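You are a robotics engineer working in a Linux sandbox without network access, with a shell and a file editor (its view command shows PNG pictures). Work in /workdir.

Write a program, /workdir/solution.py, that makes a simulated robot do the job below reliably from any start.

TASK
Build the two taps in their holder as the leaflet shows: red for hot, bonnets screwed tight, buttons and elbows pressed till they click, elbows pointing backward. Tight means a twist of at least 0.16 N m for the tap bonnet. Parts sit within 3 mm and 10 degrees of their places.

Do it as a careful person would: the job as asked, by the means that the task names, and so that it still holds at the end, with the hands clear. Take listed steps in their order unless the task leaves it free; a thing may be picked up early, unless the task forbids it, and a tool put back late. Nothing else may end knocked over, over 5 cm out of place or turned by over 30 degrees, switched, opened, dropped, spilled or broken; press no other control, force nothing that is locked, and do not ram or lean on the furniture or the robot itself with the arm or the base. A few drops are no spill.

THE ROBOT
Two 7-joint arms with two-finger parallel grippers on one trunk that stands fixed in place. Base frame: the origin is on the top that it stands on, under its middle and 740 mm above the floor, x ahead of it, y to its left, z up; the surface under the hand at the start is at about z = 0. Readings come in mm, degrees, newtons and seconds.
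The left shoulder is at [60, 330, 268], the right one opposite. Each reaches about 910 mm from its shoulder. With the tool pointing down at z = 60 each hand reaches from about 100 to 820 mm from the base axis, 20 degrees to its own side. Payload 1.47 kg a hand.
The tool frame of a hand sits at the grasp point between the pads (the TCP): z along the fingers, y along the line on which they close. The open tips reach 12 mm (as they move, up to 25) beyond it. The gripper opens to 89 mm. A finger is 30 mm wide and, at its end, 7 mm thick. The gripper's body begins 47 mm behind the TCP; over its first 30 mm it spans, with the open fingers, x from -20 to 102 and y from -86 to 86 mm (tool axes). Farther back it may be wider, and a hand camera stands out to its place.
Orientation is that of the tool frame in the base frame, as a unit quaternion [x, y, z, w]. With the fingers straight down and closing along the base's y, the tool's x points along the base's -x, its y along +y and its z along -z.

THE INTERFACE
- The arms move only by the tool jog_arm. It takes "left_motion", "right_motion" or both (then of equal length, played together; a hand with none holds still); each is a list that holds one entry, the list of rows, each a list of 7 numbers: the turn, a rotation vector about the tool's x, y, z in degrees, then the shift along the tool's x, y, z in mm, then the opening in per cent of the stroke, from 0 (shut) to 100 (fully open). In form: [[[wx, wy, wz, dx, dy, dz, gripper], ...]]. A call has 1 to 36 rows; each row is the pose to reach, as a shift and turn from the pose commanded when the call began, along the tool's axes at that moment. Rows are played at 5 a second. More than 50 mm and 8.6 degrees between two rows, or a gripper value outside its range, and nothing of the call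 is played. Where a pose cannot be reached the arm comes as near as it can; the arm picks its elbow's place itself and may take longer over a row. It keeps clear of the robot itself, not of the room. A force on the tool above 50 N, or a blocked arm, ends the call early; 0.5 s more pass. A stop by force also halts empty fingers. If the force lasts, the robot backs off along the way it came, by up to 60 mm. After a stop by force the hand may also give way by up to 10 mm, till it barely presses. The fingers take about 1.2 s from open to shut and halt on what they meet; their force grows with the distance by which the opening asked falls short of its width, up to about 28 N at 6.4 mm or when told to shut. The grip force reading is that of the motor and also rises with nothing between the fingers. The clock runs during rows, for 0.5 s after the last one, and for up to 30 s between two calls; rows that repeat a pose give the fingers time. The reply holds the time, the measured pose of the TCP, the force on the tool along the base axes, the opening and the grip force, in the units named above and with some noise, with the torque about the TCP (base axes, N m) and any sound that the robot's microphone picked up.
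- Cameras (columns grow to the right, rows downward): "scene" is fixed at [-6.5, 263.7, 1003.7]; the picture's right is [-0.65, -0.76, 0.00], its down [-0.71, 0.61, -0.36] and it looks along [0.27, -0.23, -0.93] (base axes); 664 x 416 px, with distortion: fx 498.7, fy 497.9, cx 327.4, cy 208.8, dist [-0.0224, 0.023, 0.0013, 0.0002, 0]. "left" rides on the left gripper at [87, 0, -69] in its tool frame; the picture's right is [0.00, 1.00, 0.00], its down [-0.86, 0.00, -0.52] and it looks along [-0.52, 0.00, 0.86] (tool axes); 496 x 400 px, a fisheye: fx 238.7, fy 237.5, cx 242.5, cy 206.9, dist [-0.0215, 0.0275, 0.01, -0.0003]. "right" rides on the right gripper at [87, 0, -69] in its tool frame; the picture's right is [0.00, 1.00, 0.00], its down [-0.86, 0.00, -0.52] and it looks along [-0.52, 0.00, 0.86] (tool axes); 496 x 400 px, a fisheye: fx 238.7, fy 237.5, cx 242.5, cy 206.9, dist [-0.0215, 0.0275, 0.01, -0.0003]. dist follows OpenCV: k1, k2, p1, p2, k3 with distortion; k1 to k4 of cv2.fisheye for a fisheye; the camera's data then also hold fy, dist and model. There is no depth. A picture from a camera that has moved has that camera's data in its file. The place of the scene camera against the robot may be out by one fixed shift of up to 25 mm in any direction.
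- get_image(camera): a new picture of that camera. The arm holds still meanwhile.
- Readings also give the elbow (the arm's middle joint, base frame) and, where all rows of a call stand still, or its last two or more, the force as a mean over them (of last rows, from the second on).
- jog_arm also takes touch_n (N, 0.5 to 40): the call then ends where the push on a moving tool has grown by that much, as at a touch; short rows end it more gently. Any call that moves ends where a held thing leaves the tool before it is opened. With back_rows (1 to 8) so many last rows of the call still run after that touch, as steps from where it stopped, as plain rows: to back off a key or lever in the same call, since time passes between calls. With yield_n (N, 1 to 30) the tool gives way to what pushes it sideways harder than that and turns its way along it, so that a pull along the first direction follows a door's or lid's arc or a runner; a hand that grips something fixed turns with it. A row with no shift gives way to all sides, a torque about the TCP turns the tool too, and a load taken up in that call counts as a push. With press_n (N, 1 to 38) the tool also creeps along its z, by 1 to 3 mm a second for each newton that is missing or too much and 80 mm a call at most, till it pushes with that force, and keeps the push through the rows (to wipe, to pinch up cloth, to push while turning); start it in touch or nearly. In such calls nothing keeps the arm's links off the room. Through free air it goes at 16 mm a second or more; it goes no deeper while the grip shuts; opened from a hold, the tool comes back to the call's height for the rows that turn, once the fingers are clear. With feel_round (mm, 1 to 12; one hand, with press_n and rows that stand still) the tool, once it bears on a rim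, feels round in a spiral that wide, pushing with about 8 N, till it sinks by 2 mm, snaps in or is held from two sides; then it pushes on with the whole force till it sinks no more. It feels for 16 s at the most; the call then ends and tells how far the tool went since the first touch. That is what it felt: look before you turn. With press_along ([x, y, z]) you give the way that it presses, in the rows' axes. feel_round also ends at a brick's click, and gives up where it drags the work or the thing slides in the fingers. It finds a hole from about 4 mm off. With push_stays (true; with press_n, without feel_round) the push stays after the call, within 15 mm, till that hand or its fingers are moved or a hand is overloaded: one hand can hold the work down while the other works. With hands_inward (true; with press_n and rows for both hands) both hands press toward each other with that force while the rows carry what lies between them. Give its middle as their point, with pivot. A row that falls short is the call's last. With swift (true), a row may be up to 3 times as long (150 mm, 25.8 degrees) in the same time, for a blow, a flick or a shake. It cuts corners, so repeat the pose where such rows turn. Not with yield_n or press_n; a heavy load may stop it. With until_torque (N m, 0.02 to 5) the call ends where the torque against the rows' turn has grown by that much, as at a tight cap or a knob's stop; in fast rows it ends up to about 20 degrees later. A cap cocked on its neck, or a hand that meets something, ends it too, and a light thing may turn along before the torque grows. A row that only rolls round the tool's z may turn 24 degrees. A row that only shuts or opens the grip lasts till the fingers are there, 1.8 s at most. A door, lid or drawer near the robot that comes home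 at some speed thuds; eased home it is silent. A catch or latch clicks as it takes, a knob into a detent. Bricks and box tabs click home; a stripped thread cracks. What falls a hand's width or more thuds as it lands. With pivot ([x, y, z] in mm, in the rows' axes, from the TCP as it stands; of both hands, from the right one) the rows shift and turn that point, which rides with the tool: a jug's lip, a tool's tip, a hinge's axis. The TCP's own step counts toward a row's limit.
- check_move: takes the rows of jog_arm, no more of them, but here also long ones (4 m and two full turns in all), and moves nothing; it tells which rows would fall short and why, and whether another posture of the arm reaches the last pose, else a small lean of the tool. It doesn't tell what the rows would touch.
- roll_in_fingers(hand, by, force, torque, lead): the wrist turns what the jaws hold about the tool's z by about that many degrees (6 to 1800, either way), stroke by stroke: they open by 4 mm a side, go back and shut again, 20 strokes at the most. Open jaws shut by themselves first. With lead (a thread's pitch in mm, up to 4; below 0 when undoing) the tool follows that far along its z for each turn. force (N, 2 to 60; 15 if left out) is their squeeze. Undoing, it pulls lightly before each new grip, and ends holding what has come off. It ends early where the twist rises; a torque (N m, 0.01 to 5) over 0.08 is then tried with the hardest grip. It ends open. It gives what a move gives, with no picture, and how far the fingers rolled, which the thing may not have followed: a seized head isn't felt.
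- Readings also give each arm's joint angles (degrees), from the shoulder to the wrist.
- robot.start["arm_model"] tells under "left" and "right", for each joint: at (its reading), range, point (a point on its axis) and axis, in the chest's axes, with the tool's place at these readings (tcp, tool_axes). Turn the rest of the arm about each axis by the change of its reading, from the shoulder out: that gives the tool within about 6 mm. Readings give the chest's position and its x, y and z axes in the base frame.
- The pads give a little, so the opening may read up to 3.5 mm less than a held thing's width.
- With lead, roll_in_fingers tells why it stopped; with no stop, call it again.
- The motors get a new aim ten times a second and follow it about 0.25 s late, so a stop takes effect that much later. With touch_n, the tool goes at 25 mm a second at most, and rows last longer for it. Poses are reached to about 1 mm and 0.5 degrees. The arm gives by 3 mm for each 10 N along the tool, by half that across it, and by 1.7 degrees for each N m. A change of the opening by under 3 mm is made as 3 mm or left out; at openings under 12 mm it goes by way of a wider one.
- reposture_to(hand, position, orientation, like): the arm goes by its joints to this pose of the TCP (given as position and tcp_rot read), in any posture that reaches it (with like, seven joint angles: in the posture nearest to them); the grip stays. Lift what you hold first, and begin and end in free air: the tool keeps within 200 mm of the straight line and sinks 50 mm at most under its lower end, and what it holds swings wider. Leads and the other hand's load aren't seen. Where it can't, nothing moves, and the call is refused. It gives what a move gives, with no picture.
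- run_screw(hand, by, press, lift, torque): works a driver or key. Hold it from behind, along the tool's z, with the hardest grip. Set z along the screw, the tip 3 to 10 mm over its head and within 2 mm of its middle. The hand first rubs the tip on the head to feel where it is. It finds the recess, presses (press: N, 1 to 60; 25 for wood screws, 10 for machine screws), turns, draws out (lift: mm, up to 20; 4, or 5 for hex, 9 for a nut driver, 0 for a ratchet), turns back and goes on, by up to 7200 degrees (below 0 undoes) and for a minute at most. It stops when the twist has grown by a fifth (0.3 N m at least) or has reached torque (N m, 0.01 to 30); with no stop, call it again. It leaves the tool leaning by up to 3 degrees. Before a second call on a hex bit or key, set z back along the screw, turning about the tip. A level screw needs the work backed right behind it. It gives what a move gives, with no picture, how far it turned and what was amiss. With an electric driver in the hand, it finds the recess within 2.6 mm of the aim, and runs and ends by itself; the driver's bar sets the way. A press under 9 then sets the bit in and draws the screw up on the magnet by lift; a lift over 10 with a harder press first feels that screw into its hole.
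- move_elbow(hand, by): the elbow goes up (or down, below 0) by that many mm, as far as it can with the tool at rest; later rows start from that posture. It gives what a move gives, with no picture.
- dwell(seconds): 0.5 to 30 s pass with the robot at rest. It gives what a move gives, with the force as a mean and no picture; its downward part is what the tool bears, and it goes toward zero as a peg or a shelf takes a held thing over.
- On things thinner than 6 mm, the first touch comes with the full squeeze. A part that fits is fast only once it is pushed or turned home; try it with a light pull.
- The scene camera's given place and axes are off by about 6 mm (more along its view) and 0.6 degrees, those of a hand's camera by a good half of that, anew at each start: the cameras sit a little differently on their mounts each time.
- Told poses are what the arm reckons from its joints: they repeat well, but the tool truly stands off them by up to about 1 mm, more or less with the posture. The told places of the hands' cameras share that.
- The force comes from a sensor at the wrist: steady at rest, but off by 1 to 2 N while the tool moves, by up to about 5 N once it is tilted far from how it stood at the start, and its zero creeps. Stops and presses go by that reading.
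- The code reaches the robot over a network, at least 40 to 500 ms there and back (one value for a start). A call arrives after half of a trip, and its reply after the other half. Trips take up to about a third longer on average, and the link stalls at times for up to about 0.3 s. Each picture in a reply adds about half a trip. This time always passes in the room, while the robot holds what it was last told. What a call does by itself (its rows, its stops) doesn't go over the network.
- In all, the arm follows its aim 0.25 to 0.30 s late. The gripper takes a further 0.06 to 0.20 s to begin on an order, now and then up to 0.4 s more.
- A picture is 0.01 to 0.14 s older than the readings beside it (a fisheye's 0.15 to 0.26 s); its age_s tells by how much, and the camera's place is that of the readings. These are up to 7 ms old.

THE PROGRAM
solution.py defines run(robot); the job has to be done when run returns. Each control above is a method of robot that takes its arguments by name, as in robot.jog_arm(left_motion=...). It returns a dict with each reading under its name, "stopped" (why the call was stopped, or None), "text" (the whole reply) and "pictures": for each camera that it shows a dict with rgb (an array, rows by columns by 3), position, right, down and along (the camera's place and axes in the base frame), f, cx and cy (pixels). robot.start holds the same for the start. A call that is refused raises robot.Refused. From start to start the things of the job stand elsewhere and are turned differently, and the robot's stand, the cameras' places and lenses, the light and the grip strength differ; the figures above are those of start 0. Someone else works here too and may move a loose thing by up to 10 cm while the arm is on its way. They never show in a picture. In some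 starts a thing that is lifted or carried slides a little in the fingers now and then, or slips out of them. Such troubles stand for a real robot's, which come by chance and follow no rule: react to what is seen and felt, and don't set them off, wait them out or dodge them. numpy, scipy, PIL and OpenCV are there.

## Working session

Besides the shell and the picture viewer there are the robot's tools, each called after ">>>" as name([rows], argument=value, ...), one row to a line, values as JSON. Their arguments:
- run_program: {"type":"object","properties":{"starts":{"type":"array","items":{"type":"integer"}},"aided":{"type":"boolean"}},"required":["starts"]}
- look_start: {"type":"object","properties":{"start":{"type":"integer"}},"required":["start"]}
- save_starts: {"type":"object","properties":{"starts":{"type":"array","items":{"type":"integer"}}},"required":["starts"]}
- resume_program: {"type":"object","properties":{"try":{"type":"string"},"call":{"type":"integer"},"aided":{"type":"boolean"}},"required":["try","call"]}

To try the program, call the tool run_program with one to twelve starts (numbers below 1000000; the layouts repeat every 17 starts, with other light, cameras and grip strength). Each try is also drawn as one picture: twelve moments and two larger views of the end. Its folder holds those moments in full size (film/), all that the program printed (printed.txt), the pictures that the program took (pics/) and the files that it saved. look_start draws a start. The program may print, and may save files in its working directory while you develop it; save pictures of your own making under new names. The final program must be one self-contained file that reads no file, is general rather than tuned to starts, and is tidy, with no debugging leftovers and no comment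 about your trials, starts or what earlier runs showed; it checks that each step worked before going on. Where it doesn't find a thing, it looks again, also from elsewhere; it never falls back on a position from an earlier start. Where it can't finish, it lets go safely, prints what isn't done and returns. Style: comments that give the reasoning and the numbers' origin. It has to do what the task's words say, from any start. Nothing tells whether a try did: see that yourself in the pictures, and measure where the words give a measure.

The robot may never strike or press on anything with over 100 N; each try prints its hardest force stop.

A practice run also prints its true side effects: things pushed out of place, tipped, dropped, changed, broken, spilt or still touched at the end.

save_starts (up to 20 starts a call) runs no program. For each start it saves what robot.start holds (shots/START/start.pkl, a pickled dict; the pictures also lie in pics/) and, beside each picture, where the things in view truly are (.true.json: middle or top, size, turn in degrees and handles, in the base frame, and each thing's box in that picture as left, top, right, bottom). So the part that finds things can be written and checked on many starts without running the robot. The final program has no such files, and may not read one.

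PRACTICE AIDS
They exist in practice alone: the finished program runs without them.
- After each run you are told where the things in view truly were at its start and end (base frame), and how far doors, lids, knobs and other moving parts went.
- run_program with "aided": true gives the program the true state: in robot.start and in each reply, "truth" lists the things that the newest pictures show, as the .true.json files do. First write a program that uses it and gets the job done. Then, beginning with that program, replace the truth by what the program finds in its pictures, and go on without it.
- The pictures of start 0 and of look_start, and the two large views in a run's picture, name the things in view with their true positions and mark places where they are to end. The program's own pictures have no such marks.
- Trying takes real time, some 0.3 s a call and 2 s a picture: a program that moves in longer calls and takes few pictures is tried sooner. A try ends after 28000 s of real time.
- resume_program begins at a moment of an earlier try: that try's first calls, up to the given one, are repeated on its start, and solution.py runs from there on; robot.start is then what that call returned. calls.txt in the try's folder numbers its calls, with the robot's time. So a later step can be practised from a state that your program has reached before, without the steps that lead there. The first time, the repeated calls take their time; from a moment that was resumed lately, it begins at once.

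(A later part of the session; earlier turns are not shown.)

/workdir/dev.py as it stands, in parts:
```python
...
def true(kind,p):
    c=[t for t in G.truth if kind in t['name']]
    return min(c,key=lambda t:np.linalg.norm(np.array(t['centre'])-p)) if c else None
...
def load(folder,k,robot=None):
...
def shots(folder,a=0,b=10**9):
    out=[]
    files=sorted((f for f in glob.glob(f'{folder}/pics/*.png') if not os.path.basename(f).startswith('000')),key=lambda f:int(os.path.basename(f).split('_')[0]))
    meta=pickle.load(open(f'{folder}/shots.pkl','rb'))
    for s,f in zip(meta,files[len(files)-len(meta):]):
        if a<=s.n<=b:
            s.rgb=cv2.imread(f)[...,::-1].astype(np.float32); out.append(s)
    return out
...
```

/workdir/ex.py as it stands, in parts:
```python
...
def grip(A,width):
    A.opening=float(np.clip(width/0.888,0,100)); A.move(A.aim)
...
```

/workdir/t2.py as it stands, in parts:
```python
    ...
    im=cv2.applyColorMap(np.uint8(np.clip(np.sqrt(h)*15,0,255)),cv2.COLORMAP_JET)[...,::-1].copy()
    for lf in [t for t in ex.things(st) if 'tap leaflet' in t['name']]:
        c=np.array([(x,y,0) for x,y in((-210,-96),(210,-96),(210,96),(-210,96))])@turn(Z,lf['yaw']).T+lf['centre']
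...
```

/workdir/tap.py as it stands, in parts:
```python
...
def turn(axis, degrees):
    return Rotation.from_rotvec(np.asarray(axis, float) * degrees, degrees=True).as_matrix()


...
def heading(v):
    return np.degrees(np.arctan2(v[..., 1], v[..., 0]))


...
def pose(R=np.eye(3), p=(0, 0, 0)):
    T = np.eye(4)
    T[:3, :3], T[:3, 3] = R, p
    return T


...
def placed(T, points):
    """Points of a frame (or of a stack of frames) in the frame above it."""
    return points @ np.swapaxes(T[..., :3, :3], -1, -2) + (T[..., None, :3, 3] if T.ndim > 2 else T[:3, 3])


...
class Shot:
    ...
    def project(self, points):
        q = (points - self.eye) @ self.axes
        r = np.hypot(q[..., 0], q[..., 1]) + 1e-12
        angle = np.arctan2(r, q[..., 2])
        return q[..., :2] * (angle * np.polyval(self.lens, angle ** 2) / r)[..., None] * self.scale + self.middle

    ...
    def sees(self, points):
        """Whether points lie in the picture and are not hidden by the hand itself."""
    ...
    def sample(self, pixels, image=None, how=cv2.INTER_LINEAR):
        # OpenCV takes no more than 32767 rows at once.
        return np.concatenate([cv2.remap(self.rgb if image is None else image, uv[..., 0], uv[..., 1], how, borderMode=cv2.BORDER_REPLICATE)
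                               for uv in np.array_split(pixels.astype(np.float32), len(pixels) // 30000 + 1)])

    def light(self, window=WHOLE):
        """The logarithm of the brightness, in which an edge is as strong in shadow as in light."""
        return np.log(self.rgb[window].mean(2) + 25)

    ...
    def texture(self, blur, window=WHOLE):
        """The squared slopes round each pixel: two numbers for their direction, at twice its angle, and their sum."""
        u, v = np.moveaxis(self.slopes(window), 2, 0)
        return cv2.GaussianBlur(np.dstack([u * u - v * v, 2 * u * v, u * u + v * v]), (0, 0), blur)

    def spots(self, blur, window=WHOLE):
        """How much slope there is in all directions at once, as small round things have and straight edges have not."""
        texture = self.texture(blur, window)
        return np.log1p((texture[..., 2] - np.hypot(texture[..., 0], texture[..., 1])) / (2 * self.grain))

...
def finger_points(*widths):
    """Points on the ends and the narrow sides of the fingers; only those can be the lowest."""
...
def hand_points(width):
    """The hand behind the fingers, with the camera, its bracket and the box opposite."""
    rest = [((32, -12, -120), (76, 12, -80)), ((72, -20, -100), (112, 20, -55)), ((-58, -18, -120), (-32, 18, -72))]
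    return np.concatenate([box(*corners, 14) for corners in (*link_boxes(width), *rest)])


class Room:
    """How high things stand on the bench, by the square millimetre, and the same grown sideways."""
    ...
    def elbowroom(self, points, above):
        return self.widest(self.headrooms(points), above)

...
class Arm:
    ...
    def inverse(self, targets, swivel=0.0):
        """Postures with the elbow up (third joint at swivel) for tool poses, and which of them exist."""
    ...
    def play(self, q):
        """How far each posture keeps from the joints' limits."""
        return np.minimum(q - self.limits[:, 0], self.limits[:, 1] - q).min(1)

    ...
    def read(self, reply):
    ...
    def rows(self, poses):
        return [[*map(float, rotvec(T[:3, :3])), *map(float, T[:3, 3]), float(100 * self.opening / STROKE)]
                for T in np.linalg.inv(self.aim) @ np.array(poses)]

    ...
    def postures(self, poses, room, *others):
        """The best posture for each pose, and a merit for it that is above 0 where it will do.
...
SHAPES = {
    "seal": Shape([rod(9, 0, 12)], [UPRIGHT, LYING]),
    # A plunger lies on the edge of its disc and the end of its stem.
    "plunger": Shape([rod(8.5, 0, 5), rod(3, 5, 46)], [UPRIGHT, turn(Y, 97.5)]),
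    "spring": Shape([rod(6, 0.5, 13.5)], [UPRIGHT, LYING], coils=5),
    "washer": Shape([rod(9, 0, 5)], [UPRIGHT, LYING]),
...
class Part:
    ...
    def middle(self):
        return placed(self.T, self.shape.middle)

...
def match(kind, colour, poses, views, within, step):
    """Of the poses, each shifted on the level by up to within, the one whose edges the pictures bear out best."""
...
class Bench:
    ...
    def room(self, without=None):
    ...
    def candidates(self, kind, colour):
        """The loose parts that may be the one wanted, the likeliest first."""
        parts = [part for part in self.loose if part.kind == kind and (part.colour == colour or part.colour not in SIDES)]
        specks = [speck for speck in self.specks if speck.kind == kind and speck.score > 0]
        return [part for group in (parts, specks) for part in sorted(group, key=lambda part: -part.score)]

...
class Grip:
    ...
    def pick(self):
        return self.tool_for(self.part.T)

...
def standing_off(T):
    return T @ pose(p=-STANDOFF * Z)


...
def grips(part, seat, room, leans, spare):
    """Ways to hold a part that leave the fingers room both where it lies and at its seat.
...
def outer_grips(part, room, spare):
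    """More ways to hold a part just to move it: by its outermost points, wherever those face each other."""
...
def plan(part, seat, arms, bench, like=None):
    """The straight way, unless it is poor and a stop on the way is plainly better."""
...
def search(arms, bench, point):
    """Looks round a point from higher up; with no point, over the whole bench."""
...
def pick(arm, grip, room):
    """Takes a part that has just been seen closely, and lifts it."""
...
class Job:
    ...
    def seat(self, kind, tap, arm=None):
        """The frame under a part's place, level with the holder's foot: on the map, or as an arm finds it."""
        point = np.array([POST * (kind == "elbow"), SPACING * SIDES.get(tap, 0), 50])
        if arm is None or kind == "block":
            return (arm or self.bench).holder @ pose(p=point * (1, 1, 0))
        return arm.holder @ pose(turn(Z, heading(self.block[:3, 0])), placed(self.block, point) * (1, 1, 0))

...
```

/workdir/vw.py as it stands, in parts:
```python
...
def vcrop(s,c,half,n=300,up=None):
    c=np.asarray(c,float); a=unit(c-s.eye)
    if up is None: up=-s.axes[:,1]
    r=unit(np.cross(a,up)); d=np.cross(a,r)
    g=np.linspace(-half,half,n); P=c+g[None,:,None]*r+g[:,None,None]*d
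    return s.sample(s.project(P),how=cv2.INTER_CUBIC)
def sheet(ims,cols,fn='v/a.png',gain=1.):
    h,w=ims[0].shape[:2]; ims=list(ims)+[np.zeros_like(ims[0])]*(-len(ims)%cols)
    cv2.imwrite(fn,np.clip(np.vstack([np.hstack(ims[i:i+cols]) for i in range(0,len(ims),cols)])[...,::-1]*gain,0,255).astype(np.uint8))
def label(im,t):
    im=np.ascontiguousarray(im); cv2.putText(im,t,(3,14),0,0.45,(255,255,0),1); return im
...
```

```bash
cd /workdir && sed -n '/==== 12/,$p' runs/030_start137/log.txt | cut -c1-170 | grep -v "jog_arm stopped in row" | head -60; grep -h "in hand" runs/030_*/log.txt | awk '{print}' | grep -c . ; grep "in hand True" runs/030_*/log.txt | cut -c1-170
```

```text
 779 ==== 12 button blue t1418 cpu52
 793  inspect left button [477.6 285.1  12. ] score 0.88 moved [ 0.1  0.1 -0.2] true-est [-0.8 -1.2  0.2] tilt 90/90
 801  picked left lean -20 w 3.6 width 24.0 grip at [ 0.3  0.  22.8]
 807  in hand False [1.  0.4] 0.71 w 24.0 lean 70 true-est [-1.5 -0.5 -0.7] tilt 180/0
 864 TROUBLE in insert the button does not go in
 870  let go at [178.6 247.4  11.9] F [-0.7 -0.1  0.1] w 24.0
 873  put down [477.2 278.3  11.8]
 888  inspect left button [477.8 285.2  11.8] score 0.86 moved [-0.  -0.5  0.2] true-est [-0.7 -0.8  0. ] tilt 90/90
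 896  picked left lean -20 w 3.6 width 24.0 grip at [-0.2  0.  22.8]
 902  in hand False [-1.5  0. ] 0.52 w 24.0 lean 70 true-est [ 0.2  0.  -0.9] tilt 0/0
 904  let go at [  0.5 -42.   89.1] F [-0.1 -0.1 -0.4] w 24.0
 919  look button block [ 0.1 -0.3  9.7] [-0.2 -0.5  0.1] part [  0.6 -41.9  88.8] rot [0.  0.3 0.8] score 0.89 true-est [-1.1 -0.9  0.3] tilt 0/0 stem 
 926    * jog_arm  snap [-1.2, 0.8, 9.7]
 927  press True
 936  look button block [ 0.4 -0.2  9.4] [-0.1 -0.5  0.1] part [  0.7 -42.8  87.4] rot [-0.4 -0.7  0.4] score 0.85 true-est [-1.  -1.1  0.6] tilt 0/1 stem 
 936 ==== 13 elbow red t1646 cpu57
 953  inspect right elbow [ 420.6 -201.9   10.1] score 0.73 moved [-0.  -0.3 -0.5] true-est [ 0.7 -0.3 -0.3] tilt 90/90
 961  picked right lean 0 w 4.7 width 20.5 grip at [-7.9  0.  25.2]
 965  let go at [  38.4 -225.6   11. ] F [0.8 0.1 0.1] w 20.0
 968  put down [ 336.6 -195.6   10.8]
 983  inspect right elbow [ 340.  -209.5   10.1] score 0.72 moved [-1.3 -0.3 -0.5] true-est [ 0.1 -0.6  0.7] tilt 90/90
 992  picked right lean 50 w 4.0 width 20.5 grip at [-10.9   0.   19.8]
 994    * reposture_to stopped (right hand): the held thing left the tool; the commanded pose  [1.7, -0.6, 0.6]
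 994 TROUBLE in reposture it slipped out of the fingers
 995  let go at [  63.2 -190.9   89.8] F [ 0.7 -0.4  0.4] w 0.0
1017  search [ 361.7 -160.6   89.5] [('elbow', array([ 352., -149.,   10.])), ('elbow', array([ 207., -308.,   10.]))]
1029  inspect right elbow [ 352.1 -148.8   10.1] score 0.75 moved [-0.7  0.1 -0.7] true-est [-0.4  0.2  0.8] tilt 90/90
1038  picked right lean 50 w 4.0 width 20.5 grip at [-10.8   0.   20. ]
1043  in hand False [-0.3 -0. ] 0.34 w 20.5 lean -40 true-est [-0.1 -0.5 -1.1] tilt 0/0
1045  let go at [50.  41.8 51.6] F [ 0.8  0.7 -1. ] w 20.5
1061  look elbow block [ 0.  -0.5  9.5] [-0.6 -0.4  0.4] part [50.3 42.1 52.1] rot [  1.1   2.9 163.2] score 0.53 true-est [-0.7 -0.1 -0.4] tilt 0/2 stem 
1072  turned elbow -163
1085  look elbow block [-0.1 -0.7  9.9] [-0.9  0.   0.4] part [49.3 42.4 52.8] rot [-0.3 -1.7 -0.4] score 0.57 true-est [ 0.2 -0.7 -1.2] tilt 0/2 stem 
1100    * jog_arm  snap [-0.7, -1.6, 21.5]
1101  press True
1114  look elbow block [-1.2 -1.3 10.2] [-1.2  0.5  0.6] part [49.5 41.8 51. ] rot [-0.1 -1.7 -0.4] score 0.62 true-est [ 0.1 -0.  -0.5] tilt 0/2 stem 
1114 ==== 14 elbow blue t1925 cpu81
1121 REFUSED reposture_to it found no way there; nothing moved
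1121    repost failed right [ 36. -63.  13. 150.   9.  92.  -7.] [ -8. -68.  50. 175.  49.  71. 101.]
1123 REFUSED reposture_to it found no way there; nothing moved
1123    repost failed right [ 17. -77.  31. 164.  29.  92.  50.] [ -8. -68.  50. 175.  49.  71. 101.]
1125 REFUSED reposture_to it found no way there; nothing moved
1125    repost failed right [ 10. -74.  34. 156.  32.  97.  58.] [ -8. -68.  50. 175.  49.  71. 101.]
1125 TROUBLE in travel the right arm finds no way to [ 229. -224.  101.]
1134  inspect right elbow [ 206.6 -308.4   10.1] score 0.72 moved [-0.5  0.5 -0.4] true-est [ 0.8  0.1 -0.4] tilt 90/90
1143  picked right lean -30 w 4.4 width 20.5 grip at [ 4.5  0.  22.4]
1147  let go at [ -71.  -231.7   11.9] F [1.2 0.1 0.1] w 20.5
1150  put down [ 227.3 -201.9   10.8]
1165  inspect right elbow [ 220.  -189.5   10.1] score 0.73 moved [ 1.4 -0.1 -0.6] true-est [ 0.5 -0.3  0.7] tilt 90/90
1173  picked right lean 40 w 3.8 width 20.5 grip at [-8.7  0.  21.7]
1179  in hand False [-0.5  0.2] 0.44 w 20.5 lean -50 true-est [-0.4  0.1 -0.9] tilt 1/0
1181  let go at [ 49.8 -41.8  51.2] F [ 0.4 -0.3  1.2] w 20.5
1199  look elbow block [-0.4 -0.7 10.2] [-1.   0.6  0.3] part [ 50.1 -41.7  52.5] rot [ 1.6 -0.4 42.7] score 0.56 true-est [-0.2  0.3 -0.9] tilt 0/2 stem 
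1210  turned elbow -43
1222  look elbow block [-1.  -0.  10.5] [-0.9  0.8  0.3] part [ 49.7 -41.3  52.5] rot [-0.6 -1.7 -0. ] score 0.61 true-est [ 0.6 -0.2 -1. ] tilt 0/2 stem 
1237    * jog_arm  snap [-0.7, -2.1, 20.5]
1238  press True
1250  look elbow block [-1.1 -0.2 10.7] [-0.9  1.  -0.2] part [ 49.3 -42.4  51.5] rot [-0.5 -1.9  0.6] score 0.62 true-est [ 0.  -0.1 -1. ] tilt 0/2 stem 
1252 END t2146 cpu102
132
runs/030_start147/log.txt: 187  in hand True [3.1 0.3] 0.41 w 8.1 lean 0 true-est [ 1.7  0.2 -3.4] tilt 0/0
```

```bash
cd /workdir && sed -n '850,857p' runs/030_start151/calls.txt | cut -c1-200; ls runs/030_start151 | tr '\n' ' '; ls runs/030_start151/film | tr '\n' ' '; sed -n '735,741p' runs/030_start138/calls.txt | cut -c1-260; sed -n '350,354p' runs/030_start136/calls.txt | cut -c1-200; cat vw.py | head -30
```

```text
850 1447.8 s jog_arm
851 1449.2 s jog_arm
852 1450.4 s dwell
853 1452.0 s jog_arm
854 1453.7 s reposture_to
855 1454.8 s dwell
856 1456.5 s jog_arm
857 1457.7 s dwell
calls.txt clutter.pkl film film.png log.txt pics printed.txt shots.pkl solution.py state00.pkl state01.pkl state02.pkl state03.pkl state04.pkl state05.pkl state06.pkl state07.pkl state08.pkl state09.pkl state10.pkl state11.pkl state12.pkl 00_0s.png 01_50s.png 02_97s.png 03_157s.png 04_264s.png 05_419s.png 06_678s.png 07_835s.png 08_1058s.png 09_1314s.png 10_1626s.png 11_2009s.png 735 1177.7 s get_image
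736 1185.0 s reposture_to
737 1187.2 s reposture_to
738 1188.6 s dwell
739 1189.0 s get_image
740 1190.8 s reposture_to
741 1195.4 s reposture_to
350 598.7 s jog_arm
351 600.0 s dwell
352 600.2 s get_image
353 602.2 s jog_arm
354 603.5 s jog_arm
from tap import *
import pickle,glob,sys
def ld(f):
    s=pickle.load(open(f,'rb')); s.rgb=s.rgb.astype(np.float32); s.gauge(); return s
def vcrop(s,c,half,n=300,up=None):
    c=np.asarray(c,float); a=unit(c-s.eye)
    if up is None: up=-s.axes[:,1]
    r=unit(np.cross(a,up)); d=np.cross(a,r)
    g=np.linspace(-half,half,n); P=c+g[None,:,None]*r+g[:,None,None]*d
    return s.sample(s.project(P),how=cv2.INTER_CUBIC)
def sheet(ims,cols,fn='v/a.png',gain=1.):
    h,w=ims[0].shape[:2]; ims=list(ims)+[np.zeros_like(ims[0])]*(-len(ims)%cols)
    cv2.imwrite(fn,np.clip(np.vstack([np.hstack(ims[i:i+cols]) for i in range(0,len(ims),cols)])[...,::-1]*gain,0,255).astype(np.uint8))
def label(im,t):
    im=np.ascontiguousarray(im); cv2.putText(im,t,(3,14),0,0.45,(255,255,0),1); return im
if __name__=='__main__':
    fs=[f for a in sys.argv[2:] for f in sorted(glob.glob(a))]
    ims=[label(vcrop(s:=ld(f),placed(s.tool,np.array([0,0,30.])),float(sys.argv[1])),f.split('/')[-1][:-4]) for f in fs]
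    sheet(ims,4,gain=1.4)
```

View /workdir/runs/030_start148/film.png

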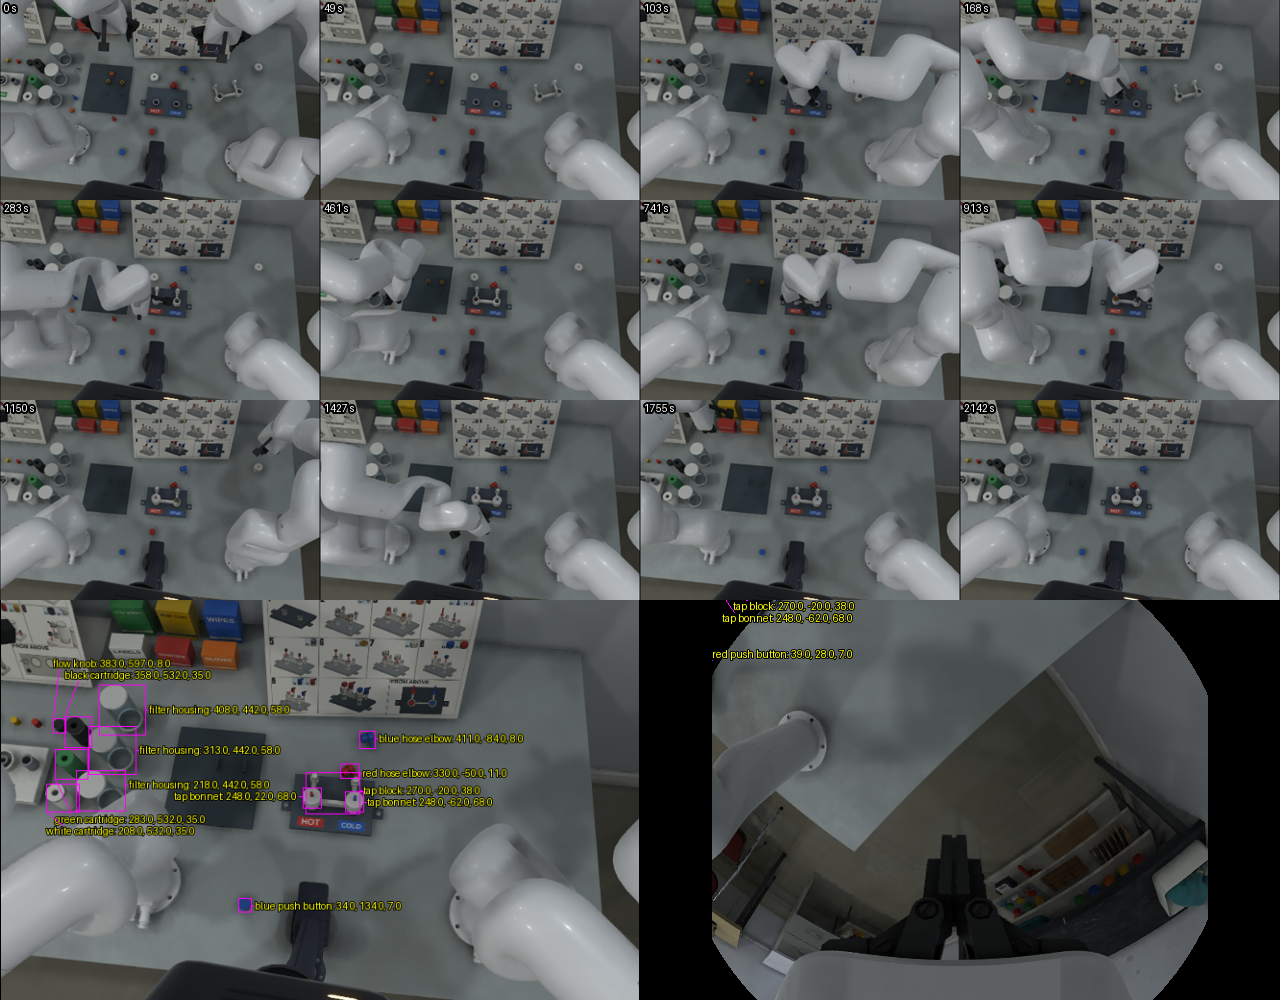

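```bash
cd /workdir && cat > d.py <<'E'
from dev import *
from vw import *
S=shots('runs/030_start148',783,915)
c=np.array([39,28,10.])
ims=[]
for s in S:
    if s.sees(c[None])[0] and np.linalg.norm(s.eye-c)<420: ims.append((np.linalg.norm(s.eye-c),label(vcrop(s,c,90,300),f'{s.n} {s.eye.round()}')))
ims=[i for _,i in sorted(ims,key=lambda a:a[0])][:8]
sheet(ims,4,gain=1.5)
E
python3 d.py
```

```text
(no output)
```

View /workdir/v/a.png

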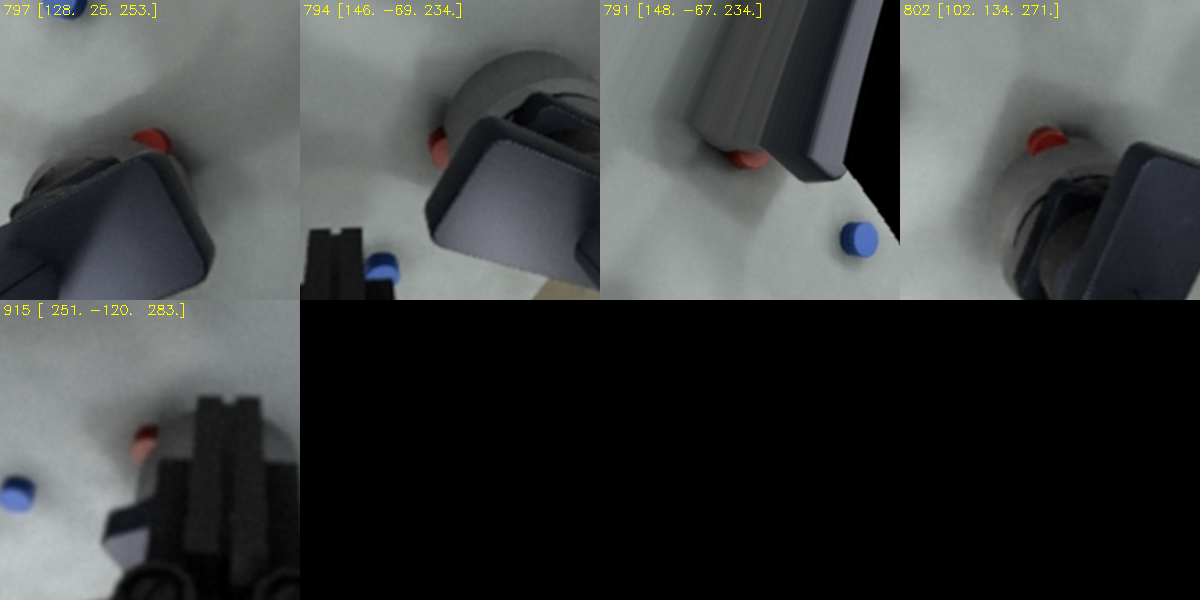

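```bash
cd /workdir && cat > mp.py <<'E'
from dev import *
from vw import *
def mapim(room,c,half,n=400,top=150):
    h=room.grown[1]; i,j=int(c[0]-Room.CORNER[0]),int(c[1]-Room.CORNER[1])
    h=np.pad(h,300)[i+300-half:i+300+half,j+300-half:j+300+half][::-1,::-1]
    im=cv2.applyColorMap(np.clip(np.sqrt(h/top)*255,0,255).astype(np.uint8),cv2.COLORMAP_TURBO)[...,::-1]
    return cv2.resize(im,(n,n),interpolation=cv2.INTER_NEAREST).astype(np.float32)
def near(S,c,k,half,n=400):
    S=sorted([s for s in S if s.sees(np.array([c]))[0]],key=lambda s:np.linalg.norm(s.eye-c))[:k]
    return [label(vcrop(s,c,half,n,up=X),f'{s.n} {s.eye.round()}') for s in S]
E
cat > d.py <<'E'
from mp import *
n,job=load('runs/030_start140',3)
c=np.array([570,296,20.])
S=shots('runs/030_start140',n,n+20)
print(n,[ (p.kind,p.middle.round()) for p in job.bench.loose if p.kind=='plunger'])
sheet([mapim(job.bench.room(),c,120)]+near(S,c,2,120),3,gain=1.2)
E
python3 d.py; sed -n '/==== 3/,$p' runs/030_start140/log.txt | cut -c1-200 | head -5
```

```text
294 [('plunger', array([570., 297.,  13.])), ('plunger', array([402., 170.,  13.]))]
 294 ==== 3 plunger red t400 cpu36
 311  inspect left plunger [569.6 297.1  12.7] score 0.67 moved [-0.5 -0.7 -0.5] true-est [ 0.9 -0.4  0.5] tilt 0/0
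 311 TROUBLE in find no way was found to take it to its place
 327  inspect left plunger [569.1 296.4  12.2] score 0.73 moved [-0.  -0.1 -0.1] true-est [ 1.  -0.3  0.6] tilt 0/0
 327 TROUBLE in find no way was found to take it to its place
```

View /workdir/v/a.png

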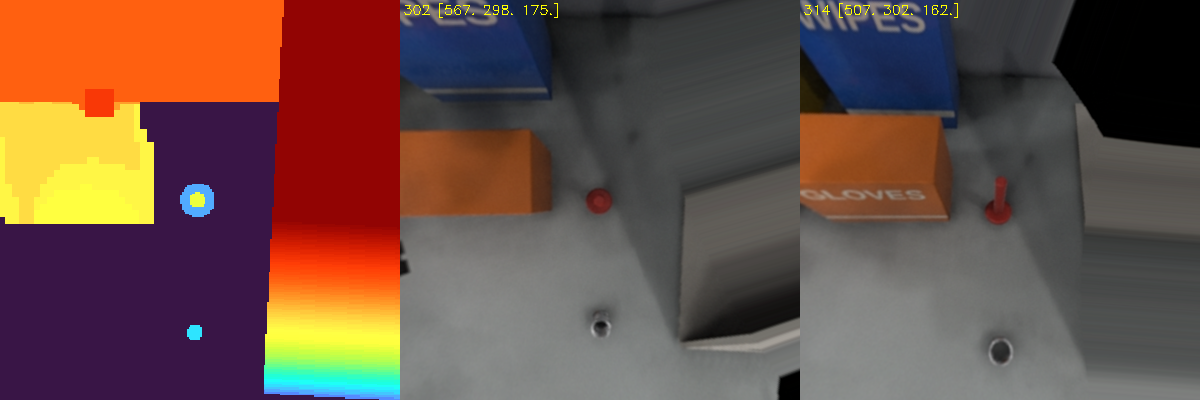

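```bash
cd /workdir && cat > diag.py <<'E'
from mp import *
def diag(job,part,seat,leans=range(-90,91,10),spare=14,top=12):
    b=job.bench; room,whole=b.room(without=part),b.room()
    ways=grips(part,seat,room,leans,spare)+([] if seat is not None else outer_grips(part,room,spare))
    print(len(ways),'grips'); rows=[]
    for g in ways:
        T=g.pick[None]; w=g.open
        m=room.elbowroom(placed(T,hand_points(w)),4)[0]
        c=whole.elbowroom(placed(standing_off(T),np.r_[finger_points(w),hand_points(w)]),2)[0]
        if m<1: continue
        for arm in job.arms:
            best=None
            for sw in (0,25,-25,50,-50):
                P=np.concatenate([T,standing_off(T),pose(p=50*Z)@standing_off(T)])
                q,ex=arm.inverse(P,sw)
                if ex.all():
                    r=(min(arm.gap(P,q,room).min()-12,(arm.play(q).min()-4)*2.5),sw,arm.gap(P,q,room).round(),arm.play(q).round(),q[0].round())
                    best=r if best is None or r[0]>best[0] else best
            if best: rows.append((min(best[0],m),arm.side,'yaw',round(heading(T[0,:3,1])-90),'lean',lean(T[0]),'w',round(g.worth,1),'hand',m,c,*best[1:]))
    for r in sorted(rows,key=lambda r:-r[0])[:top]: print(*r[1:])
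    print(len(rows),'rows')
E
cat > d.py <<'E'
from diag import *
n,job=load('runs/030_start140',3)
part=job.bench.candidates('plunger','red')[0]
diag(job,part,job.seat('plunger','red'),top=8)
n,job=load('runs/030_start136',3)
part=job.bench.candidates('plunger','red')[0]
diag(job,part,job.seat('plunger','red'),top=6)
diag(job,part,None,range(-150,151,10),top=8)
p=plan(part,job.seat('plunger','red'),job.arms,job.bench); print(p.worth,p.arm.side,p.stop,p.grip.pick,p.arm.postures(p.grip.pick[None],job.bench.room()))
E
python3 d.py
```

```text
276 grips
0 rows
0 grips
0 rows
25 grips
left yaw 0 lean 40 w 3.3 hand 8 14 -25 [19. 30. 28.] [ 9. 11. 14.] [  46.  -13.  -25.  172.   11.   57. -166.]
left yaw 0 lean 60 w 3.3 hand 2 14 50 [26. 46.  9.] [15. 13.  4.] [ -39.   22.   50.  156.   -1.   68. -160.]
right yaw 0 lean 60 w 3.3 hand 2 14 0 [26. 43.  2.] [37. 39. 41.] [  64.   60.    0.   72.   51.   87. -138.]
right yaw 0 lean 50 w 3.4 hand 14 25 0 [ 24.  26. -20.] [39. 40. 43.] [  67.   53.    0.   80.   46.   78. -136.]
right yaw 0 lean 30 w 3.3 hand 8 8 0 [ 11.  16. -22.] [48. 49. 52.] [  74.   42.    0.   91.   34.   60. -127.]
right yaw 0 lean 20 w 3.4 hand 5 8 -25 [-14.  -9. -25.] [46. 47. 51.] [  97.   42.  -25.   94.   43.   60. -129.]
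right yaw -180 lean -20 w 3.4 hand 5 14 -25 [-15.  -9. -25.] [76. 78. 79.] [ 97.  42. -25.  94.  43.  60.  51.]
right yaw 0 lean 40 w 3.3 hand 8 14 0 [ 19.  19. -30.] [43. 44. 47.] [  70.   47.    0.   86.   41.   69. -132.]
8 rows
5.322451827138503 left [[   0.     1.    -0.   320. ]
 [   0.1   -0.    -1.  -197.6]
 [  -1.     0.    -0.1    9.1]
 [   0.     0.     0.     1. ]] [[ -0.8   0.   -0.6 124.9]
 [  0.    1.    0.  247.6]
 [  0.6   0.   -0.8  31.8]
 [  0.    0.    0.    1. ]] (array([[  45.5,  -12.8,  -25. ,  172.3,   10.8,   57.3, -166.1]]), array([0.2]))
```

```bash
cd /workdir && cat > d.py <<'E'
from diag import *
n,job=load('runs/030_start140',3)
part=job.bench.candidates('plunger','red')[0]
print([ (len(c),c.min(0).round(),c.max(0).round()) for c in job.bench.clutter if len(c)])
del job.bench.clutter[2]
diag(job,part,job.seat('plunger','red'),top=8)
import json,glob
seen={}
for k in range(17):
    L={}
    for f in glob.glob(f'shots/{k}/pics/*.true.json')+glob.glob(f'shots/{k}/*.true.json'):
        t=json.load(open(f)); t=t.get('things',t) if isinstance(t,dict) else t
        for o in t:
            if o['name'].startswith('box') or 'tap leaflet' in o['name']: L[o['name'].replace('box of ','')]=(np.round(o['centre']).astype(int).tolist(),np.round(o['size']).astype(int).tolist())
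    print(k,{a:b[0] for a,b in L.items()}); seen.update({a:b[1] for a,b in L.items()})
print(seen)
E
python3 d.py
```

```text
[(60885, array([ 432., -203.,    3.]), array([761., 256., 275.])), (4980, array([181., 333.,  76.]), array([651., 659., 124.])), (48861, array([ 630., -700.,  100.]), array([750., 900., 100.])), (16052, array([ -35., -515.,   36.]), array([651., 883., 124.]))]
276 grips
left yaw -90 lean -10 w 4.8 hand 2 5 25 [ 84. 107. 157.] [62. 62. 64.] [-24.  26.  25. 119.  -1.  37.  90.]
1 rows
0 {'tap leaflet': [511, 26, 133]}
1 {'tap leaflet': [591, -9, 133]}
2 {'tap leaflet': [614, -28, 133]}
3 {'tap leaflet': [603, 38, 133]}
4 {'tap leaflet': [558, 28, 133]}
5 {'tap leaflet': [580, 29, 133]}
6 {'tap leaflet': [620, -128, 133]}
7 {'tap leaflet': [601, -30, 133]}
8 {'tap leaflet': [613, 27, 133]}
9 {'tap leaflet': [595, 98, 133]}
10 {'tap leaflet': [536, -103, 133]}
11 {'tap leaflet': [587, 26, 133]}
12 {'gloves': [583, 265, 28], 'tap leaflet': [566, -62, 133]}
13 {'tap leaflet': [621, -80, 133]}
14 {'tap leaflet': [612, -102, 133]}
15 {'tap leaflet': [613, -257, 133]}
16 {}
{'tap leaflet': [420, 193, 265], 'gloves': [75, 40, 55]}
```

```bash
cd /workdir && cat > d.py <<'E'
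from mp import *
S=shots('runs/030_start138',730,753)
for s in S: print(s.n,s.side,s.tool[:3,3],round(heading(s.tool[:3,1])-90),lean(s.tool))
n,job=load('runs/030_start138',6)
c=np.array([600,560,50.])
S=[s for s in S if s.side=='left']
sheet([mapim(job.bench.room(),c,200,400,300)]+[cv2.resize(s.rgb,(400,400)) for s in S[:2]],3,gain=1.2)
E
python3 d.py
```

```text
732 right [ 489.8 -505.6  123.5] 60 0
735 right [ 399.1 -514.9  114.8] 60 -20
739 left [517.7 639.8 123.2] -245 0
743 left [517.6 639.9 123.6] -245 0
746 left [585.6 673.8 101.5] -245 0
749 left [554.5 625.1 117.5] -245 -20
753 left [546.9 706.9  95.1] -225 20
```

View /workdir/v/a.png

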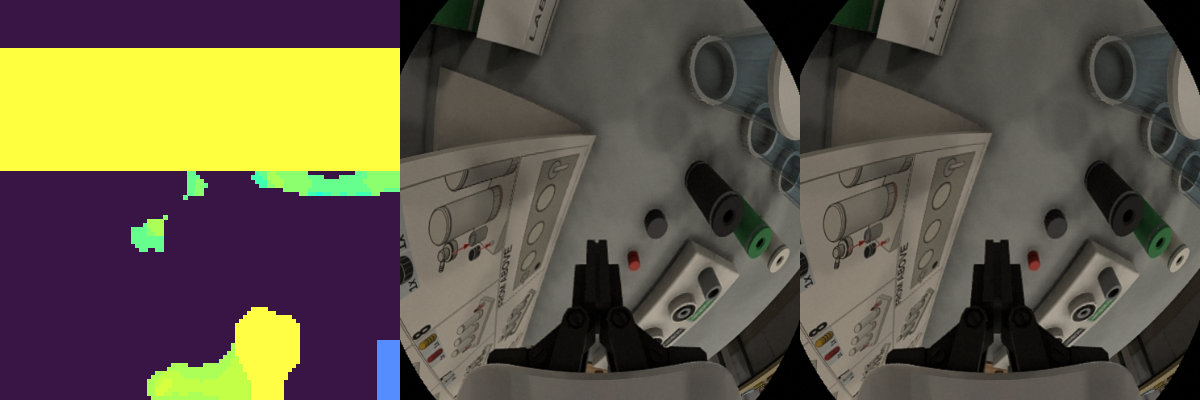

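```bash
cd /workdir
cat > d.py <<'E'
from mp import *
S=shots('runs/030_start138',441,497)
c=np.array([301,395,6.])
S=[s for s in S if s.sees(c[None])[0] and np.linalg.norm(s.eye-c)<215]
ims=[label(vcrop(s,c,16,200,up=X),f'{s.n} {np.linalg.norm(s.eye-c):.0f}') for s in S[:6]]
S2=shots('runs/030_start140',294,320); c2=np.array([491,295,7.])
ims+=[label(vcrop(s,c2,16,200,up=X),f'{s.n}') for s in S2 if s.sees(c2[None])[0]][:3]
S2=shots('runs/030_start138',1206,1221); c2=np.array([298,-12,65.])
ims+=[label(vcrop(s,c2,30,200,up=Z),f'{s.n}') for s in S2][:3]
sheet(ims,6,gain=1.4)
E
python3 d.py
```

```text
(no output)
```

View /workdir/v/a.png

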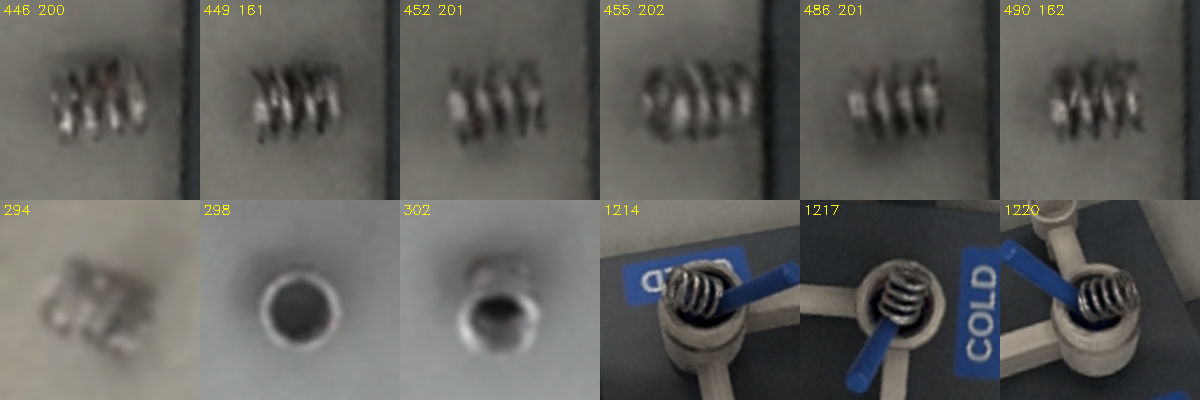

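```bash
cd /workdir && cat > springs.py <<'E'
# collects close views of real and false springs
from mp import *
import re
D=[]
for f in sorted(glob.glob('runs/029_*/log.txt')+glob.glob('runs/030_*/log.txt')):
    fo=os.path.dirname(f); L=open(f).read().splitlines()
    for l in L:
        m=re.match(r'\s*(\d+)  inspect (\w+) spring \[(.*?)\] (.*)',l)
        if m:
            n=int(m[1]); p=np.array(m[3].split(),float)
            S=[s for s in shots(fo,n-16,n) if s.side==m[2]][-4:]
            S=[s for s in S if np.linalg.norm(s.eye-p)<270]
            t=re.search(r'moved \[(.*?)\] true-est \[(.*?)\] tilt (\d+)',m[4])
            tr=None if not t else p+np.array(t[1].split(),float)+np.array(t[2].split(),float)
            kind='neg' if not t else ('lie' if int(t[3])>45 else 'up')
            if '138' in fo and np.linalg.norm(p[:2]-(301,395))<12: kind,tr='lie',np.array([301,395,6.])
            for s in S: s.rgb=s.rgb.astype(np.uint8)
            D.append((fo[-3:],n,kind,p,tr,S))
pickle.dump(D,open('v/springs.pkl','wb')); print([(k,sum(d[2]==k for d in D)) for k in('up','lie','neg')])
E
python3 springs.py; cat > d.py <<'E'
from mp import *
import tap
D=pickle.load(open('v/springs.pkl','rb'))
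old=tap.edge_field
def new(shot,colour,window,zoom):
    t=shot.texture(1.0,window); return t[...,:2]/(t[...,2:]+8*shot.grain)
for name,n,kind,p,tr,S in sorted(D,key=lambda d:d[2]):
    for s in S: s.rgb=s.rgb.astype(np.float32)
    out=[]
    for f in (old,new):
        tap.edge_field=f
        for rest in SHAPES['spring'].rests:
            fl=6 if tr is not None and tr[2]>10 else 0
            P=np.array([pose(turn(Z,y),(*p[:2],fl))@rest for y in ([0] if rest[2,2]>.9 else range(0,180,15))])
            r=match('spring','steel',P,S,6,1.2)[0]; out.append(f'{r.score:5.2f}')
    print(name,n,kind,len(S),*out,'' if tr is None else (tr-r.middle)[:2],round(heading(r.T[:3,2]))if kind=='lie' else '')
E
python3 d.py | awk '$3!="up" || NR%3==0'
```

```text
[('up', 31), ('lie', 7), ('neg', 17)]
138 455 lie 4  0.25  0.22  0.26  0.26 [-0.6  6.6] 90
138 497 lie 4  0.25  0.15  0.26  0.16 [0.2 4.6] 90
138 707 lie 4  0.24  0.29  0.24  0.30 [-1.4  8.6] 90
138 917 lie 4  0.19  0.31  0.21  0.31 [-1.4 -1. ] 90
138 932 lie 4  0.28  0.23  0.28  0.24 [-0.5 -2.3] 90
138 1018 lie 4  0.27  0.14  0.28  0.16 [ 1.1 -5.5] 105
138 1143 lie 4  0.24  0.28  0.24  0.33 [5.8 9.4] 105
138 483 neg 3  0.03  0.23  0.07  0.44  
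138 528 neg 4  0.00  0.00  0.01  0.02  
138 542 neg 4  0.07  0.18  0.11  0.25  
138 556 neg 4  0.13  0.18  0.11  0.32  
138 569 neg 4  0.16  0.23  0.18  0.36  
138 582 neg 4  0.11  0.20  0.11  0.25  
138 722 neg 4  0.14  0.20  0.13  0.37  
138 735 neg 4  0.04  0.09  0.08  0.13  
138 753 neg 4  0.07  0.08  0.08  0.12  
138 766 neg 4  0.05  0.12  0.11  0.24  
138 779 neg 4  0.04  0.19  0.08  0.31  
138 792 neg 4  0.10  0.14  0.14  0.23  
138 945 neg 4  0.06  0.09  0.08  0.12  
138 959 neg 4  0.24  0.13  0.25  0.26  
138 973 neg 4  0.03  0.07  0.08  0.19  
138 986 neg 4  0.09  0.14  0.15  0.23  
147 421 neg 4  0.00  0.01  0.01  0.02  
110 391 up 4  0.70  0.18  0.70  0.18 [-0.2  0.2] 
110 457 up 4  0.65  0.18  0.65  0.18 [0.2 0.1] 
126 467 up 4  0.44  0.13  0.44  0.14 [-3.  -7.3] 
135 396 up 4  0.50  0.13  0.50  0.14 [-5.   7.5] 
137 480 up 4  0.45  0.12  0.45  0.13 [-1.2 -1.7] 
142 428 up 4  0.47  0.13  0.47  0.13 [-0.4  0.8] 
147 402 up 4  0.64  0.20  0.64  0.20 [ 0.  -0.5] 
148 461 up 4  0.48  0.09  0.49  0.16 [ 7.2 -4.4] 
150 432 up 4  0.48  0.13  0.48  0.13 [-0.6 -2.1] 
152 457 up 4  0.49  0.12  0.49  0.15 [-0.6  7.5] 
```

```bash
cd /workdir && cat > d.py <<'E'
from mp import *
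D=pickle.load(open('v/springs.pkl','rb'))
ims=[]
g=np.arange(-20,20.1,.5); grid=np.stack(np.meshgrid(g,g,[0],indexing='ij'),-1)[:,:,0]
for name,n,kind,p,tr,S in sorted(D,key=lambda d:d[2]):
    for s in S: s.rgb=s.rgb.astype(np.float32)
    c=(tr if tr is not None else p)*(1,1,0)+(6 if tr is not None and tr[2]>10 else 0)*Z
    sp=[];wave=[]
    for s in S:
        zoom=s.scale[0]/np.linalg.norm(s.eye-c)
        sp.append(s.sample(s.project(grid+c+7*Z),s.spots(3*zoom)))
        L=s.sample(s.project(grid+c+10*Z),s.light(),cv2.INTER_CUBIC); L=L-cv2.GaussianBlur(L,(0,0),4)
        W=[]
        for yaw in range(0,180,10):
            ph=np.exp(2j*np.pi*(grid@turn(Z,yaw)[:,0])/3.5)*L
            W.append(np.abs(ndimage.gaussian_filter(ph,7)))
        wave.append(W)
    sp=np.mean(sp,0); wave=np.mean(wave,0)
    k,i,j=np.unravel_index(wave[:,20:-20,20:-20].argmax(),(18,41,41)); a,b=np.unravel_index(sp[20:-20,20:-20].argmax(),(41,41))
    print(name,n,kind,f'spots {sp[20:-20,20:-20].max():.1f} at',g[a+20],g[b+20],f'wave {wave[k,i+20,j+20]:.3f} /{np.median(wave[:,i+20,j+20]):.3f} yaw',k*10,'at',g[i+20],g[j+20],f'grain {S[0].grain**.5:.4f}')
E
python3 d.py | awk '$3!="up" || NR%3==0'
```

```text
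138 455 lie spots 4.8 at -1.5 3.0 wave 0.079 /0.009 yaw 100 at -1.0 0.5 grain 0.0065
138 497 lie spots 4.7 at -1.5 1.5 wave 0.076 /0.009 yaw 100 at -1.5 0.5 grain 0.0063
138 707 lie spots 3.5 at 2.5 -2.0 wave 0.102 /0.010 yaw 100 at -0.5 -1.0 grain 0.0089
138 917 lie spots 3.3 at -1.0 2.5 wave 0.100 /0.010 yaw 100 at -0.5 -1.0 grain 0.0094
138 932 lie spots 4.4 at -2.5 2.5 wave 0.080 /0.010 yaw 100 at -1.0 0.0 grain 0.0060
138 1018 lie spots 4.7 at -2.0 1.5 wave 0.080 /0.011 yaw 100 at -1.5 0.0 grain 0.0060
138 1143 lie spots 4.6 at -3.5 4.0 wave 0.061 /0.010 yaw 100 at -1.5 1.0 grain 0.0064
138 483 neg spots 1.5 at 8.5 -4.5 wave 0.030 /0.002 yaw 70 at 9.0 -7.5 grain 0.0077
138 528 neg spots 0.3 at -10.0 10.0 wave 0.002 /0.001 yaw 170 at -10.0 10.0 grain 0.0100
138 542 neg spots 2.4 at -10.0 7.0 wave 0.026 /0.002 yaw 0 at -10.0 -10.0 grain 0.0077
138 556 neg spots 3.7 at 1.5 0.5 wave 0.021 /0.002 yaw 0 at 0.5 10.0 grain 0.0061
138 569 neg spots 2.4 at -1.0 -10.0 wave 0.020 /0.004 yaw 20 at 0.5 0.5 grain 0.0072
138 582 neg spots 2.3 at -6.0 -2.0 wave 0.032 /0.004 yaw 0 at -10.0 10.0 grain 0.0079
138 722 neg spots 3.7 at 0.0 -1.5 wave 0.025 /0.002 yaw 0 at -0.5 10.0 grain 0.0061
138 735 neg spots 1.8 at -8.5 2.0 wave 0.012 /0.003 yaw 90 at -10.0 9.0 grain 0.0070
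138 753 neg spots 1.8 at -5.0 -10.0 wave 0.013 /0.003 yaw 90 at 8.0 10.0 grain 0.0077
138 766 neg spots 1.6 at -10.0 -1.0 wave 0.020 /0.002 yaw 90 at 7.5 6.5 grain 0.0076
138 779 neg spots 1.7 at -10.0 -3.5 wave 0.023 /0.002 yaw 90 at -4.0 -3.5 grain 0.0068
138 792 neg spots 1.5 at -3.5 -1.5 wave 0.013 /0.003 yaw 140 at -4.5 -3.0 grain 0.0095
138 945 neg spots 1.7 at -9.5 9.0 wave 0.013 /0.002 yaw 90 at -10.0 9.5 grain 0.0066
138 959 neg spots 2.1 at 6.5 -1.0 wave 0.011 /0.003 yaw 90 at 10.0 2.5 grain 0.0087
138 973 neg spots 0.8 at -10.0 -6.5 wave 0.011 /0.001 yaw 90 at -10.0 0.0 grain 0.0075
138 986 neg spots 1.5 at -3.5 -2.0 wave 0.013 /0.004 yaw 140 at -5.0 -3.0 grain 0.0095
147 421 neg spots 0.5 at -10.0 -10.0 wave 0.003 /0.001 yaw 60 at 5.0 8.5 grain 0.0085
110 391 up spots 4.6 at 2.0 0.0 wave 0.049 /0.022 yaw 110 at -2.0 6.0 grain 0.0137
110 457 up spots 4.7 at 1.5 1.0 wave 0.048 /0.019 yaw 110 at -2.0 5.0 grain 0.0129
126 467 up spots 4.4 at -1.5 3.5 wave 0.023 /0.011 yaw 170 at 5.0 0.5 grain 0.0082
135 396 up spots 5.1 at 2.0 0.5 wave 0.038 /0.016 yaw 110 at -0.5 3.0 grain 0.0077
137 480 up spots 4.2 at -1.5 0.5 wave 0.027 /0.016 yaw 80 at -0.5 -3.5 grain 0.0102
142 428 up spots 5.1 at -0.5 1.0 wave 0.024 /0.012 yaw 120 at 2.5 -4.0 grain 0.0059
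147 402 up spots 5.5 at 2.0 0.5 wave 0.049 /0.024 yaw 130 at -4.0 4.5 grain 0.0091
148 461 up spots 4.9 at -0.5 0.5 wave 0.012 /0.006 yaw 130 at -3.0 3.5 grain 0.0067
150 432 up spots 5.1 at -0.5 1.0 wave 0.033 /0.020 yaw 140 at -3.0 2.5 grain 0.0072
152 457 up spots 4.8 at -1.5 -2.0 wave 0.027 /0.013 yaw 120 at 2.0 -5.5 grain 0.0074
```

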